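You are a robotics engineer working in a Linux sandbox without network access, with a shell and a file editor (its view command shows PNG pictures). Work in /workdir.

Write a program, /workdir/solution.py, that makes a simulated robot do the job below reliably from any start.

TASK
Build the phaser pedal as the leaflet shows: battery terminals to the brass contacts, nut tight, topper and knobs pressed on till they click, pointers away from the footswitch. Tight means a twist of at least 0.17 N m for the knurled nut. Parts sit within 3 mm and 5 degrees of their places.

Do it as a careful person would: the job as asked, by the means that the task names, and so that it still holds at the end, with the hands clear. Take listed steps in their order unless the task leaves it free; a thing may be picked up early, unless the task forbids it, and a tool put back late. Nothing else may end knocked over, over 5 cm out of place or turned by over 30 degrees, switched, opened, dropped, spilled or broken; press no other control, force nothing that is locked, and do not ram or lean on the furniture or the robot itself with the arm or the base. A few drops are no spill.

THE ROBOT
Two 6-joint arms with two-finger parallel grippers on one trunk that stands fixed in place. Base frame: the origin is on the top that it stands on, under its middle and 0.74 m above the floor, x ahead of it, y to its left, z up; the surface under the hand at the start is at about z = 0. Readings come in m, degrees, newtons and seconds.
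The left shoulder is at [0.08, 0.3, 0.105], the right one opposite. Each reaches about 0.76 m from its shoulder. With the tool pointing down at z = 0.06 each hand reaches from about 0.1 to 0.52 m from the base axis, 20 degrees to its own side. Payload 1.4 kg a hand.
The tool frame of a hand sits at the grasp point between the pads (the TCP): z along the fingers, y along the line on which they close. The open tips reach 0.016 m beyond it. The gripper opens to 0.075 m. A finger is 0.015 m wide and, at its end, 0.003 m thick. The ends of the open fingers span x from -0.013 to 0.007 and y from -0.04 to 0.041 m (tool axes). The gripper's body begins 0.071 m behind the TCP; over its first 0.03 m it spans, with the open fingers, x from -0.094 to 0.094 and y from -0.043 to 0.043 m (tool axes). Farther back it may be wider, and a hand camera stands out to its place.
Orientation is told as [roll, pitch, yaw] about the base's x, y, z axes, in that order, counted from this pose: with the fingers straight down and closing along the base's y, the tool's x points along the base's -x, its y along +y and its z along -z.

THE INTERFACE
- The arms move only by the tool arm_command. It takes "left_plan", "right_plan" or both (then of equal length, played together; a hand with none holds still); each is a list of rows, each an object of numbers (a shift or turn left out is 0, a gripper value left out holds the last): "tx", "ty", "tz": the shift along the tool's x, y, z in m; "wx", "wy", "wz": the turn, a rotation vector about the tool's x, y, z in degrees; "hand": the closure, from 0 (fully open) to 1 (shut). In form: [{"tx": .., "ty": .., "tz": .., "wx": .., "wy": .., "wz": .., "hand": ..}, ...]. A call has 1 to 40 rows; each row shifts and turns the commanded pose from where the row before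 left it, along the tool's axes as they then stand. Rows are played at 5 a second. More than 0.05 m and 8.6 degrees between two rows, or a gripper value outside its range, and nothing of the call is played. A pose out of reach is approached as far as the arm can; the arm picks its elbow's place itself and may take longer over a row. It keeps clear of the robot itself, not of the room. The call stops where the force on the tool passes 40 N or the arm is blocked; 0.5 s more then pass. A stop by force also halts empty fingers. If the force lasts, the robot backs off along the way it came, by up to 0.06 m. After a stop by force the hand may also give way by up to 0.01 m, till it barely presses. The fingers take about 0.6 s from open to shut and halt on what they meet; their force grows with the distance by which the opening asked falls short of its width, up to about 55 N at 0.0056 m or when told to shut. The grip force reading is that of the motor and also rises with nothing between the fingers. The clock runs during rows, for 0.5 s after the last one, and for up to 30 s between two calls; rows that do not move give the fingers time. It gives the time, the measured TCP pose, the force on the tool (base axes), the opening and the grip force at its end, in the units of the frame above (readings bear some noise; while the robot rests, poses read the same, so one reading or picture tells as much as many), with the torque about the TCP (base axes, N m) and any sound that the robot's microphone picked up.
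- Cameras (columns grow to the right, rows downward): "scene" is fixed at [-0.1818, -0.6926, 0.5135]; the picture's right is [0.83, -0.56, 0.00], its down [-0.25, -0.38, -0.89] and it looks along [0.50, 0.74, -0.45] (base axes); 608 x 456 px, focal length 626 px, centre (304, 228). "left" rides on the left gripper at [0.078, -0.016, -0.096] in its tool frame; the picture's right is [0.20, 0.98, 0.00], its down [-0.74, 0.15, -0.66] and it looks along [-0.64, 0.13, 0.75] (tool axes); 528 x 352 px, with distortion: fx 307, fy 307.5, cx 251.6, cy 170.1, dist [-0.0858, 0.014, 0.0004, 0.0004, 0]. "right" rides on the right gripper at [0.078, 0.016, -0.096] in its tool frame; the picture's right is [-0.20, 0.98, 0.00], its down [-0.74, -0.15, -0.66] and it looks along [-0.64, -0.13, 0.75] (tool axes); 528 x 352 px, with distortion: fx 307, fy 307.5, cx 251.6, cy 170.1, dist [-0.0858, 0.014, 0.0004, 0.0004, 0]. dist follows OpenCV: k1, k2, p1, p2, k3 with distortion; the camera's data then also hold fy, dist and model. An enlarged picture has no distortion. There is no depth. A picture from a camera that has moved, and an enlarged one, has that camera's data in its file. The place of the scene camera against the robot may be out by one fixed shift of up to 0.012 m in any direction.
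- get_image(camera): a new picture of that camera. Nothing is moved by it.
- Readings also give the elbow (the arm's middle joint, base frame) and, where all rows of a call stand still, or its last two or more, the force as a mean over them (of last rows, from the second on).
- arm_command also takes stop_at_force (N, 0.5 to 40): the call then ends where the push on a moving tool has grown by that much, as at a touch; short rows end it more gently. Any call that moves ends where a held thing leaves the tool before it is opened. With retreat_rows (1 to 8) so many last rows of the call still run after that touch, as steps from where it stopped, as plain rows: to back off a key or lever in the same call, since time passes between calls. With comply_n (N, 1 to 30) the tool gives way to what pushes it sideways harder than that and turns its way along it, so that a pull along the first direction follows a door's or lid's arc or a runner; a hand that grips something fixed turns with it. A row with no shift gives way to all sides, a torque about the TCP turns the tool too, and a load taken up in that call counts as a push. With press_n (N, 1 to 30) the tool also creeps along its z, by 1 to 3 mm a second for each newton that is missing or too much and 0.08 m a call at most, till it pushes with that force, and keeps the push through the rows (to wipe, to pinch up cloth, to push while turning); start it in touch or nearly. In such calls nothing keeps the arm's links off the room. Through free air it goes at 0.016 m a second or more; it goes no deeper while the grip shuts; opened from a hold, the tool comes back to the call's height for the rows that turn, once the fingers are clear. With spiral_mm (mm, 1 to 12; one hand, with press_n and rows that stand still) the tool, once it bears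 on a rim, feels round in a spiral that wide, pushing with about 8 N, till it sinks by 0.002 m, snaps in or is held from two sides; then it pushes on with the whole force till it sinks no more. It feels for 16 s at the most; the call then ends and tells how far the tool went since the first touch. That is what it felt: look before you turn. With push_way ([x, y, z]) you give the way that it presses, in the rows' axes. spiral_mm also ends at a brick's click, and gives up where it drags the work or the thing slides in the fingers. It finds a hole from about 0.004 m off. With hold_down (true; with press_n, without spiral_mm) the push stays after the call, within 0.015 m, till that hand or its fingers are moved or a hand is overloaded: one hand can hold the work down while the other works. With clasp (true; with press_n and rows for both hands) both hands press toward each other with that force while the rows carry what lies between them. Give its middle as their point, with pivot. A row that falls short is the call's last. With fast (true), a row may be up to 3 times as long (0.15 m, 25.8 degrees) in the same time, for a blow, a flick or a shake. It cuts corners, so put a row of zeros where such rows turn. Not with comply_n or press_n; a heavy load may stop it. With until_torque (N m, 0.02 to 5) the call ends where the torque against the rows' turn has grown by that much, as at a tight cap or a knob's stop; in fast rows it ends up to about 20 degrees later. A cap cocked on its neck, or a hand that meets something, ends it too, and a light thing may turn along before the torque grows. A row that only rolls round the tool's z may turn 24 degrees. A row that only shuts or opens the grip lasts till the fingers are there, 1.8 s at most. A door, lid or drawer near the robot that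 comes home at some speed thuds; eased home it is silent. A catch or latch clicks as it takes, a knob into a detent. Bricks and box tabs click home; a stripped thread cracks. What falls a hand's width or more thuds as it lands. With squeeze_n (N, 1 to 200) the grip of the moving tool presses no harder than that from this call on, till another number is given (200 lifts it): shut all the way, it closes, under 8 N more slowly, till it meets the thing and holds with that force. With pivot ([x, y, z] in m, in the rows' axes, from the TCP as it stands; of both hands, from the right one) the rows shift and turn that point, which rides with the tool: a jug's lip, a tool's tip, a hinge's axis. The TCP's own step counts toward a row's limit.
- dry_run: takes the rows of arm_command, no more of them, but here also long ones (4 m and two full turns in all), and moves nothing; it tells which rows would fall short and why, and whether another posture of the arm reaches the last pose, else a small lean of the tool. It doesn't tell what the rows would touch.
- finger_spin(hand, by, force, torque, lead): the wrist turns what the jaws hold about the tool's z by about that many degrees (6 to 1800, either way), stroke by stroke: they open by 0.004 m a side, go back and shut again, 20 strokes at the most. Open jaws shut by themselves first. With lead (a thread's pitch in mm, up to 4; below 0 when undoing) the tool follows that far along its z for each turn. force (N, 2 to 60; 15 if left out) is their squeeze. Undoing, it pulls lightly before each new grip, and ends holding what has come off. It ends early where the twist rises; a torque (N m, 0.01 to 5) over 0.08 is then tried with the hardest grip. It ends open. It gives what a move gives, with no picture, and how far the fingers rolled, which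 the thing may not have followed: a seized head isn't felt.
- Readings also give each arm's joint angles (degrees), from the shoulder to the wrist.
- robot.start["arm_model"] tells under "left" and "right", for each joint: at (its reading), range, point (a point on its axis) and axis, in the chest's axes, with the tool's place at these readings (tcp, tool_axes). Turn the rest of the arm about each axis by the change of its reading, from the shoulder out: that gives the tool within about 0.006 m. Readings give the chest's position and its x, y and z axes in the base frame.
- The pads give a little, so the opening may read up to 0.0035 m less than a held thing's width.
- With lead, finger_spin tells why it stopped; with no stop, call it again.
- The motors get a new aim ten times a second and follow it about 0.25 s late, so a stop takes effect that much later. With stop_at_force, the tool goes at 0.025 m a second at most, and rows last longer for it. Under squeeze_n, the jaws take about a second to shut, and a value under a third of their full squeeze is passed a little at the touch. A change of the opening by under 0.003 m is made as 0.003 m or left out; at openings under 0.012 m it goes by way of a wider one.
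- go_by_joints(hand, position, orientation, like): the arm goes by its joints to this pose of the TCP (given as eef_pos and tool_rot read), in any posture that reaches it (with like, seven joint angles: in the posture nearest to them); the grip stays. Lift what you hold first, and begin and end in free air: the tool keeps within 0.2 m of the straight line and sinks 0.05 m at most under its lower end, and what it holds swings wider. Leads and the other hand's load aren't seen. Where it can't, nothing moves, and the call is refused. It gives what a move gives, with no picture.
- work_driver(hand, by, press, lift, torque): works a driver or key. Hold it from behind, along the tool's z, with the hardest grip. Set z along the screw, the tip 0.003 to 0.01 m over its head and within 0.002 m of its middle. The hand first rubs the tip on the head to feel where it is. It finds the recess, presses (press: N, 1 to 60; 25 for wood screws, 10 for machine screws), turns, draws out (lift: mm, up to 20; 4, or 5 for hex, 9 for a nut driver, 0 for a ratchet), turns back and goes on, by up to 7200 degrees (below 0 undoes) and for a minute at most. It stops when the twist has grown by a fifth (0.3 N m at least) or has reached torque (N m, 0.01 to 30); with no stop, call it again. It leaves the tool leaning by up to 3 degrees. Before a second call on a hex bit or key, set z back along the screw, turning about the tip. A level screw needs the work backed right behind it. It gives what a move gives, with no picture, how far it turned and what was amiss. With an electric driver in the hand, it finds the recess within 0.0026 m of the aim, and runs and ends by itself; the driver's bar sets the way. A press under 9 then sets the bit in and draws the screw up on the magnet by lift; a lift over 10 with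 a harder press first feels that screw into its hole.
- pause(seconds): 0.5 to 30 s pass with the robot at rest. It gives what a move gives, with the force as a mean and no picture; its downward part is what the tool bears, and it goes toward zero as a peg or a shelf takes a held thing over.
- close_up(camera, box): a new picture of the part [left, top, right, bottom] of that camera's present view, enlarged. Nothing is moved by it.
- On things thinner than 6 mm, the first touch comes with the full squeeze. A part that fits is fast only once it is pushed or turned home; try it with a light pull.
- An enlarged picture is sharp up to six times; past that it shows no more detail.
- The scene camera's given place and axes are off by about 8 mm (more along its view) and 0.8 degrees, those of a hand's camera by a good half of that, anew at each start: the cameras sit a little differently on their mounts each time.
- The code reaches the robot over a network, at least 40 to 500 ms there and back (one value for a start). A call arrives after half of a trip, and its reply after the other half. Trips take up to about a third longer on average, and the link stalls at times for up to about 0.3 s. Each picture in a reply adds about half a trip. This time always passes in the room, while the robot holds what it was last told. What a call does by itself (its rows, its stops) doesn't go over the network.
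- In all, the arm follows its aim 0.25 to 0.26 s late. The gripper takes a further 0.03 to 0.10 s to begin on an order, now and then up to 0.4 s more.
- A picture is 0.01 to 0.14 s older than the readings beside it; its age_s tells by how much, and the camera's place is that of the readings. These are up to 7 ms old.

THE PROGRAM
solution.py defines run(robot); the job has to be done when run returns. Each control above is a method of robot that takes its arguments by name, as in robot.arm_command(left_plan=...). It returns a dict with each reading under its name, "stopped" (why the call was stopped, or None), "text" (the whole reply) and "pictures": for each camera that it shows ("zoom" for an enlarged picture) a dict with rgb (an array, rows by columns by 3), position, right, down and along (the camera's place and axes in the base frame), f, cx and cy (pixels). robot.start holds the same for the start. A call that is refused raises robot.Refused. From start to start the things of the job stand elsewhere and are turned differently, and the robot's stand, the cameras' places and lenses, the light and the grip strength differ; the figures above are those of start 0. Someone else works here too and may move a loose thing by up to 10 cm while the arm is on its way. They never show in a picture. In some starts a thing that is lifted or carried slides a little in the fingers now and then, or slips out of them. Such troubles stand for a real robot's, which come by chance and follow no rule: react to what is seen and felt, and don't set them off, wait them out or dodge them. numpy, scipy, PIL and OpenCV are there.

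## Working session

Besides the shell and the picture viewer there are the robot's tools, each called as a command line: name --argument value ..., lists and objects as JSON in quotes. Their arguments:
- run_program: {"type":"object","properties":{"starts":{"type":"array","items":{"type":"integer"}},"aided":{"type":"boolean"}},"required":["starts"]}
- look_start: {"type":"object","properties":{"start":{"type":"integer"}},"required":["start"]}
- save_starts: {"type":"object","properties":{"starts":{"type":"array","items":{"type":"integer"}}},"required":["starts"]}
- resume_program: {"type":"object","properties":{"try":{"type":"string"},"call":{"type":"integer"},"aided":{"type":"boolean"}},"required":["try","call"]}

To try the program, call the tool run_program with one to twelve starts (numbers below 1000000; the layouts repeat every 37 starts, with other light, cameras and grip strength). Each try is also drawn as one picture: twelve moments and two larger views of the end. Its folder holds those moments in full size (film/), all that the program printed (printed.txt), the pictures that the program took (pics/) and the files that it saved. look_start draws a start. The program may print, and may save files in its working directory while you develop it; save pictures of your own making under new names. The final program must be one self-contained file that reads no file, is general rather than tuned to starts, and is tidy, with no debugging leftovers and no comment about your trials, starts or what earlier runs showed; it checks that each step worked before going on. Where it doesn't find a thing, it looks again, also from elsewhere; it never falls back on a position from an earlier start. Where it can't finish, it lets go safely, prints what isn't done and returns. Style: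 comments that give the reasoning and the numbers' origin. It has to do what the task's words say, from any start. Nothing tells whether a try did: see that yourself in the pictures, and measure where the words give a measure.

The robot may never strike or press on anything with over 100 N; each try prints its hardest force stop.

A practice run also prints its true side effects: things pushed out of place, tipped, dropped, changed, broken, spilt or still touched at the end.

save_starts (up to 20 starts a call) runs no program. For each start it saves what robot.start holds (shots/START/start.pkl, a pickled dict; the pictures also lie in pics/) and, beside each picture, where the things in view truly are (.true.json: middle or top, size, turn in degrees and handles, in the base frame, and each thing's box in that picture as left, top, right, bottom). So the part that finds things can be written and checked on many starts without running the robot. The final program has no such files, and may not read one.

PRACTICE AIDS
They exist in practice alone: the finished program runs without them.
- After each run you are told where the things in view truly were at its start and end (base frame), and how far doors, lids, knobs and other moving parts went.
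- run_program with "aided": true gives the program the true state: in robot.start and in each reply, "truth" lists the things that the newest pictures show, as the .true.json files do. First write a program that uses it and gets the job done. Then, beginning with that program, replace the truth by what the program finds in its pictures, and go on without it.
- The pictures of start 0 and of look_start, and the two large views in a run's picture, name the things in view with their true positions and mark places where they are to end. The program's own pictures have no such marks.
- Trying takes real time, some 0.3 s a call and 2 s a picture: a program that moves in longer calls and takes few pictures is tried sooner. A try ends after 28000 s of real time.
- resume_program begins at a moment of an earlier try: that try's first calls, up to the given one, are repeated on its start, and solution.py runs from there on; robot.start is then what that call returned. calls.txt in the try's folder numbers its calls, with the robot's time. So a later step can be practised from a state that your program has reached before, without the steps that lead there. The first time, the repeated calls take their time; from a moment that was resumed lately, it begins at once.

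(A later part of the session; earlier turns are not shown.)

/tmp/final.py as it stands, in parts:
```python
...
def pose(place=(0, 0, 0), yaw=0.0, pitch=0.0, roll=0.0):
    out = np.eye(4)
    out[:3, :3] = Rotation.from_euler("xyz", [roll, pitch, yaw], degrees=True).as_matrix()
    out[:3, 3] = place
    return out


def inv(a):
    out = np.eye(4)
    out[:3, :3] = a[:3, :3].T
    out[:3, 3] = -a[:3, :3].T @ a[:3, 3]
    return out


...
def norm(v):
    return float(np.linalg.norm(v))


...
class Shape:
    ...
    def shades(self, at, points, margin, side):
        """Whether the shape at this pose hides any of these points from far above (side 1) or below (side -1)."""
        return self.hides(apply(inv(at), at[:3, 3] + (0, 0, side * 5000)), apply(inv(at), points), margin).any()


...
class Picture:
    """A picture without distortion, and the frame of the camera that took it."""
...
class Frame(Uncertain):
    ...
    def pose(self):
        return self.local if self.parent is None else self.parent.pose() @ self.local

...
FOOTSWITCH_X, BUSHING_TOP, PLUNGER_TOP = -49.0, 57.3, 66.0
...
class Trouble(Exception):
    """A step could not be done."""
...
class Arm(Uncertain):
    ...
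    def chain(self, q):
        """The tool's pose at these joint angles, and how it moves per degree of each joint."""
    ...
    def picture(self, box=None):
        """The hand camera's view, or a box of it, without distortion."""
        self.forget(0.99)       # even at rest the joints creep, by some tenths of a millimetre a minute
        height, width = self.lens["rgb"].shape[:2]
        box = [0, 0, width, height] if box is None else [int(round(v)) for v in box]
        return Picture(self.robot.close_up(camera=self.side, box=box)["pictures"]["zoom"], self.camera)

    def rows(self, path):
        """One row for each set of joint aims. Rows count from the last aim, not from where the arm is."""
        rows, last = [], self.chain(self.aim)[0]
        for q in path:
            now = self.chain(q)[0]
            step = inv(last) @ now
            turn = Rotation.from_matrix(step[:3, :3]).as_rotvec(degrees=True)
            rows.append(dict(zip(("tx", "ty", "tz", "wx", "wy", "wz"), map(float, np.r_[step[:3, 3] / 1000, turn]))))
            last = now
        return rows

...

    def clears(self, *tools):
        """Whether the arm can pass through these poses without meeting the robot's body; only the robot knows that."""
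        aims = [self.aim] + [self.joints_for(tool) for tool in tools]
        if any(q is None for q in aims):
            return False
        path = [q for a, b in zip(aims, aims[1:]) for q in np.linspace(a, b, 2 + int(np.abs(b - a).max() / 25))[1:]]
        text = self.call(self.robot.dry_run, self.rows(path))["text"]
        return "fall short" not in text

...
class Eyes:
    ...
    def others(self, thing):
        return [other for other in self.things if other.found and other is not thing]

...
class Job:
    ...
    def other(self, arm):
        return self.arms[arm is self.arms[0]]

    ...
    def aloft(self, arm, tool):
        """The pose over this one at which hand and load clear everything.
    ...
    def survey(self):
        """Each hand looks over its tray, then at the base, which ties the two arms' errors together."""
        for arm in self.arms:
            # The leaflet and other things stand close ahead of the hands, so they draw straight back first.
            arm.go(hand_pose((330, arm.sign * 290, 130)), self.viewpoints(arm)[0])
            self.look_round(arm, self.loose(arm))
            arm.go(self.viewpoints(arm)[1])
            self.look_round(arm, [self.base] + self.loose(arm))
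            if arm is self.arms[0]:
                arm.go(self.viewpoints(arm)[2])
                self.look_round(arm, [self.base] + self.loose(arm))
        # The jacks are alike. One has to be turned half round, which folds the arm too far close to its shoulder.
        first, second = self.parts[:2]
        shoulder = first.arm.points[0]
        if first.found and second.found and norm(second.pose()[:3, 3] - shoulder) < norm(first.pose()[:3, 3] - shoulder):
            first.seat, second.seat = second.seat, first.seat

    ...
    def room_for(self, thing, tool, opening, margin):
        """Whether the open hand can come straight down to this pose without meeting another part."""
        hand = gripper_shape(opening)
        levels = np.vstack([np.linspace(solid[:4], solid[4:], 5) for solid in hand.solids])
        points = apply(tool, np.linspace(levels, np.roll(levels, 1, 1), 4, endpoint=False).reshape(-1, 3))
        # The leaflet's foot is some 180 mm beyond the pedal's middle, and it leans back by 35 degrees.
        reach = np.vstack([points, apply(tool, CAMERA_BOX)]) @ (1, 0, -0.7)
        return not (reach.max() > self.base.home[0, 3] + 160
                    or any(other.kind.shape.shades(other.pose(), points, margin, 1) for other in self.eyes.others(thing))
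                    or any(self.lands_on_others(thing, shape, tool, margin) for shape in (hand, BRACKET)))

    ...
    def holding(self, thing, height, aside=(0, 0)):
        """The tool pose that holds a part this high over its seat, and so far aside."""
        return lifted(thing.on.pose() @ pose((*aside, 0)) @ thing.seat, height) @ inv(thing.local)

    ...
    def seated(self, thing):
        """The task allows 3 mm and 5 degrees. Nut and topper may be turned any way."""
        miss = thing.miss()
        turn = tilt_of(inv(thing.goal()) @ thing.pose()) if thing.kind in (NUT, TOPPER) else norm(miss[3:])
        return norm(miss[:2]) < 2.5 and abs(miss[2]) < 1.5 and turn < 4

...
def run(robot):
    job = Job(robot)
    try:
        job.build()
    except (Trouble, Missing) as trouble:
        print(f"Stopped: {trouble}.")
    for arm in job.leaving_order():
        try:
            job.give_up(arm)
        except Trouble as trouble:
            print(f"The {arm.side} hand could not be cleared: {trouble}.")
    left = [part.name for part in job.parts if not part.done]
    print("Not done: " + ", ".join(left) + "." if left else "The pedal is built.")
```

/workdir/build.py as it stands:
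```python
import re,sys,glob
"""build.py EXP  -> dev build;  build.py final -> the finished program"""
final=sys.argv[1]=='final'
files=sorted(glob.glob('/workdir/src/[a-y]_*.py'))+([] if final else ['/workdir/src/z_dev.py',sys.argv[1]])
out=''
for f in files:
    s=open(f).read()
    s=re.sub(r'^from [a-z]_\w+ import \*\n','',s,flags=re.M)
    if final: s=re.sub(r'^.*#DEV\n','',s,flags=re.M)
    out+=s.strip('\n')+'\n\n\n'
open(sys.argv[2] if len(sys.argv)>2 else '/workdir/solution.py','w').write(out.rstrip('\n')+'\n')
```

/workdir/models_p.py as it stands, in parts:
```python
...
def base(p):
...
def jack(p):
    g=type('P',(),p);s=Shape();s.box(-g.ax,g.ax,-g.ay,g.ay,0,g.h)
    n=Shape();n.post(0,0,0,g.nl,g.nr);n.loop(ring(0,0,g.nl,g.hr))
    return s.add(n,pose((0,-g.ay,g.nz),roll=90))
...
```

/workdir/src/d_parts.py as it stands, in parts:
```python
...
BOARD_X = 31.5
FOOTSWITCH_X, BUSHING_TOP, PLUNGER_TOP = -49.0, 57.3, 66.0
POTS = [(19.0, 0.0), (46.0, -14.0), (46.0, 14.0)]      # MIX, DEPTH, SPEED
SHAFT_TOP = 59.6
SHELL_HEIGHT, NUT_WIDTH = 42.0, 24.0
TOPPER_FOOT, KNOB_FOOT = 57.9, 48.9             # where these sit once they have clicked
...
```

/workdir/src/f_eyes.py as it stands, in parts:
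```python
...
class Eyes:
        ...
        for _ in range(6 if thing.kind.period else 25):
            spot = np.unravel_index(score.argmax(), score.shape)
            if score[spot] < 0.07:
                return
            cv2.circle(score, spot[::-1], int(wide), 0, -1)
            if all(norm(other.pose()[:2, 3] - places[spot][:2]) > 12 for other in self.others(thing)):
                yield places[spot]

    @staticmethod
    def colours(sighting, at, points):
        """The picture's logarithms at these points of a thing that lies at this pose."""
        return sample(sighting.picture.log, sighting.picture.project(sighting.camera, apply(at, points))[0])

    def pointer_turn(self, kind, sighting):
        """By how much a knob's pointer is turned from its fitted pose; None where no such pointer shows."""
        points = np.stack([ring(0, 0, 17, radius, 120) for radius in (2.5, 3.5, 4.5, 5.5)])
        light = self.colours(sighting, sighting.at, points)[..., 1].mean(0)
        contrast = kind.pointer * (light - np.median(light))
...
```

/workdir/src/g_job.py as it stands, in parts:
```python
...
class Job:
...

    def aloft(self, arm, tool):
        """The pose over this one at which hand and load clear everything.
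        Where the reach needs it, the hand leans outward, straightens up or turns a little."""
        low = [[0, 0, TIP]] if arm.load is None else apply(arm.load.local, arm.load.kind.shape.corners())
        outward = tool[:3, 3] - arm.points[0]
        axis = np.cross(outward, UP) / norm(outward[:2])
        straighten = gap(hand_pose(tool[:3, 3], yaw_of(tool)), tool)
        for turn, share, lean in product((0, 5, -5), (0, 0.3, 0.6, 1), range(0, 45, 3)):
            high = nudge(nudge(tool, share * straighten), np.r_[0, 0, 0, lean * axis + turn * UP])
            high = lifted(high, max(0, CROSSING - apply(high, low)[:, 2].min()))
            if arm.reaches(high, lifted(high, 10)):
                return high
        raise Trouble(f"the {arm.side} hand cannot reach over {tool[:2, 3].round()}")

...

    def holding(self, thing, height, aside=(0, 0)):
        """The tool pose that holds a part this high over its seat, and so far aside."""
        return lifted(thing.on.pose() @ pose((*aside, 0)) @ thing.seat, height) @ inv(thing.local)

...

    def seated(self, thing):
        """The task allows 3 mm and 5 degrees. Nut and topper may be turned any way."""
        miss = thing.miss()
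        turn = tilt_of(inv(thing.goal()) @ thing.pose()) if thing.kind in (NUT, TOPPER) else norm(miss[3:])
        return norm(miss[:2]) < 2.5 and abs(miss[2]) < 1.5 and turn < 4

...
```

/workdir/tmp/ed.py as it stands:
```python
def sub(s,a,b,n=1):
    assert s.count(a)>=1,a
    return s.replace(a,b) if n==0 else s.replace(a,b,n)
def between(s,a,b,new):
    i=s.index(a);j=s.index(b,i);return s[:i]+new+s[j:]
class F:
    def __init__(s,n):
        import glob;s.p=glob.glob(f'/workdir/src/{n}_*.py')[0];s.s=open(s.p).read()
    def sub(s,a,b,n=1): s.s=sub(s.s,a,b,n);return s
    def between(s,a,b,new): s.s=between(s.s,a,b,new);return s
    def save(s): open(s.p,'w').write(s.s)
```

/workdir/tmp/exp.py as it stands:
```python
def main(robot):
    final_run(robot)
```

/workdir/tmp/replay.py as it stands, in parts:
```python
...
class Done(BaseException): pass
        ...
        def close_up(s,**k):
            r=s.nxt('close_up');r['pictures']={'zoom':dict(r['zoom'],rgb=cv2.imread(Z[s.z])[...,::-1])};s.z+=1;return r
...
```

```bash
cd /workdir/tmp; cat > e1.py <<'E'
from ed import *
a=F('a')
a.s='''"""Builds the phaser pedal from its kit.

The leaflet's order is: two jacks with their noses outward, the battery with its terminals to the brass contacts,
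the circuit board, the shell, the knurled nut, the topper, and three knobs (black on MIX, red on DEPTH, cream on SPEED)
with their pointers away from the footswitch.

The parts fit to about a millimetre, while the hands are a centimetre or more from where they are read. So nothing is
placed by the readings alone. Models of the parts' edges are fitted to enlarged pictures from both hand cameras, and
one Kalman filter turns these fits into the poses of the parts and the errors of the arms and cameras. One hand works
while the other stands aside and watches. Each step is checked by sight, grip width, click or twist; a part that has
been moved, dropped or knocked over is sought again, stood up if need be, and fitted anew.
"""

'''+a.s
a.save()
g=F('g')
g.sub('''        first, second = self.parts[:2]
        shoulder = first.arm.points[0]
        if first.found and second.found and norm(second.pose()[:3, 3] - shoulder) < norm(first.pose()[:3, 3] - shoulder):
''','''        first, second = jacks = self.parts[:2]
        ways = [norm(jack.pose()[:3, 3] - jack.arm.points[0]) for jack in jacks]
        if first.found and second.found and ways[1] < ways[0]:
''')
g.sub('''        return not (reach.max() > self.base.home[0, 3] + 160
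                    or any(other.kind.shape.shades(other.pose(), points, margin, 1) for other in self.eyes.others(thing))
''','''        others = self.eyes.others(thing)
        return not (reach.max() > self.base.home[0, 3] + 160
                    or any(other.kind.shape.shades(other.pose(), points, margin, 1) for other in others)
''')
g.save()
e=F('e')
e.sub('''        return Picture(self.robot.close_up(camera=self.side, box=box)["pictures"]["zoom"], self.camera)
''','''        return Picture(self.call(self.robot.close_up, camera=self.side, box=box)["pictures"]["zoom"], self.camera)
''')
e.between('''    def rows(self, path):''','''    def clears''','''    def plan(self, path):
        """One row for each set of joint aims. Rows count from the last aim, not from where the arm is."""
        rows, last = [], self.chain(self.aim)[0]
        for q in path:
            now = self.chain(q)[0]
            step = inv(last) @ now
            turn = Rotation.from_matrix(step[:3, :3]).as_rotvec(degrees=True)
            rows.append(dict(zip(("tx", "ty", "tz", "wx", "wy", "wz"), map(float, np.r_[step[:3, 3] / 1000, turn]))))
            last = now
        return rows

    def call(self, control, rows=None, **arguments):
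        if rows is not None:
            arguments[self.side + "_plan"] = rows
        try:
            return control(**arguments)
        except self.robot.Refused as refusal:
            raise Trouble(f"a call for the {self.side} arm was refused ({refusal})") from refusal

''')
e.sub("def plan(self, path)","def rows(self, path)")
e.save()
h=F('h')
h.sub('''    except (Trouble, Missing) as trouble:
''','''    except Exception as trouble:        # whatever has gone wrong, the hands are still to let go and draw back
''')
h.save()
E
python3 e1.py; cd ..; python3 build.py final /tmp/final.py; awk 'length>120{print FILENAME":"NR": "length}' /tmp/final.py; cat > tmp/unused.py <<'E'
import ast,re,sys,collections
s=open('/tmp/final.py').read();t=ast.parse(s)
loads=collections.Counter()
for n in ast.walk(t):
    if isinstance(n,ast.Name) and isinstance(n.ctx,ast.Load): loads[n.id]+=1
    if isinstance(n,ast.Attribute) and isinstance(n.ctx,ast.Load): loads[n.attr]+=1
for n in ast.walk(t):
    names=[]
    if isinstance(n,(ast.FunctionDef,ast.ClassDef)): names=[n.name]
    if isinstance(n,ast.Name) and isinstance(n.ctx,ast.Store): names=[n.id]
    if isinstance(n,ast.Attribute) and isinstance(n.ctx,ast.Store): names=[n.attr]
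    if isinstance(n,ast.alias): names=[n.asname or n.name]
    for x in names:
        if not loads[x] and not x.startswith('_'): print('unused',x,getattr(n,'lineno',''))
for f in ast.walk(t):
    if isinstance(f,ast.FunctionDef):
        used={n.id for n in ast.walk(f) if isinstance(n,ast.Name) and isinstance(n.ctx,ast.Load)}
        for x in [a.arg for a in f.args.args]+[n.id for n in ast.walk(f) if isinstance(n,ast.Name) and isinstance(n.ctx,ast.Store)]:
            if x not in used and x!='_': print('local',f.name,x)
import builtins
defined={n.name for n in ast.walk(t) if isinstance(n,(ast.FunctionDef,ast.ClassDef))}|{n.id for n in ast.walk(t) if isinstance(n,ast.Name) and isinstance(n.ctx,ast.Store)}|{a.arg for n in ast.walk(t) if isinstance(n,ast.arguments) for a in n.args+n.kwonlyargs+[x for x in (n.vararg,n.kwarg) if x]}|{(n.asname or n.name) for n in ast.walk(t) if isinstance(n,ast.alias)}|set(dir(builtins))|{n.name for n in ast.walk(t) if isinstance(n,ast.ExceptHandler)}
print('undefined',{n.id for n in ast.walk(t) if isinstance(n,ast.Name)}-defined)
E
python3 tmp/unused.py; grep -n -i -E "trace|checkpoint|DEV|trial|start " /tmp/final.py | cut -c1-150
```

```text
unused SHAFT_TOP 432
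unused PLUNGER_TOP 430
local aloft self
local holding self
local seated self
undefined set()
332:        """Adds six unknowns with these standard deviations; correct(step) applies a change to them."""
654:        start = robot.start
968:            # A tenth more of the outline on edges outweighs a pose that is three deviations off.
1091:        vague = np.sqrt(np.trace(doubt[:3, :3])) > 5
1121:        margin = 6 + 2 * np.sqrt(np.trace(things[0].doubt_from(arm.camera)[:3, :3]))
```

```bash
cd /workdir/tmp; cat > e1.py <<'E'
from ed import *
F('d').sub("FOOTSWITCH_X, BUSHING_TOP, PLUNGER_TOP = -49.0, 57.3, 66.0","FOOTSWITCH_X, BUSHING_TOP = -49.0, 57.3").sub("SHAFT_TOP = 59.6\n","").save()
g=F('g')
g.sub("    def aloft(self, arm, tool):","    @staticmethod\n    def aloft(arm, tool):")
g.sub("    def holding(self, thing, height","    @staticmethod\n    def holding(thing, height")
g.sub("    def seated(self, thing):","    @staticmethod\n    def seated(thing):")
g.save()
E
python3 e1.py; cd ..; python3 build.py tmp/exp.py; python3 tmp/mock2.py 0 0 7 | cut -c1-200; python3 tmp/mock3.py 3 30 battery,board,jack,knob; python3 build.py tmp/expd.py
```

```text
0 472 162 first -90/0/14 | secon 90/0/14 | batte -90/0/14 | circu 0/0/14 | shell 0/0/14 | nut 0/0/14 | toppe 0/0/14 | black 0/0/14 | red k 0/0/14 | cream 0/0/14
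7 464 162 first -90/-5/14 | secon 90/0/14 | batte -90/-5/14 | circu 0/0/14 | shell 0/0/14 | nut 0/0/14 | toppe 0/0/14 | black 0/0/14 | red k 0/0/14 | cream 0/0/14
('battery', 0, 0) {'ok': 1}
('battery', 90, 0) {'l30>ok': 1, 'l20>ok': 1}
('battery', 90, 90) {'l20>ok': 2, 'l40>ok': 1, 'r25>ok': 1}
('battery', 180, 0) {'l110>l20>ok': 1}
('circuit board', 0, 0) {'ok': 1}
('circuit board', 102, 90) {'l30>ok': 2, 'r30>ok': 1}
('circuit board', 180, 0) {'l110>l30>ok': 2}
('first jack', 0, 0) {'ok': 3, 'l0>ok': 1}
('first jack', 90, 0) {'l20>ok': 2, 'r25>ok': 1}
('first jack', 90, 90) {'l20>ok': 3, 'r30>ok': 1}
('red knob', 90, 0) {'r20>ok': 4}
('red knob', 180, 0) {'r110>r20>ok': 1}
```

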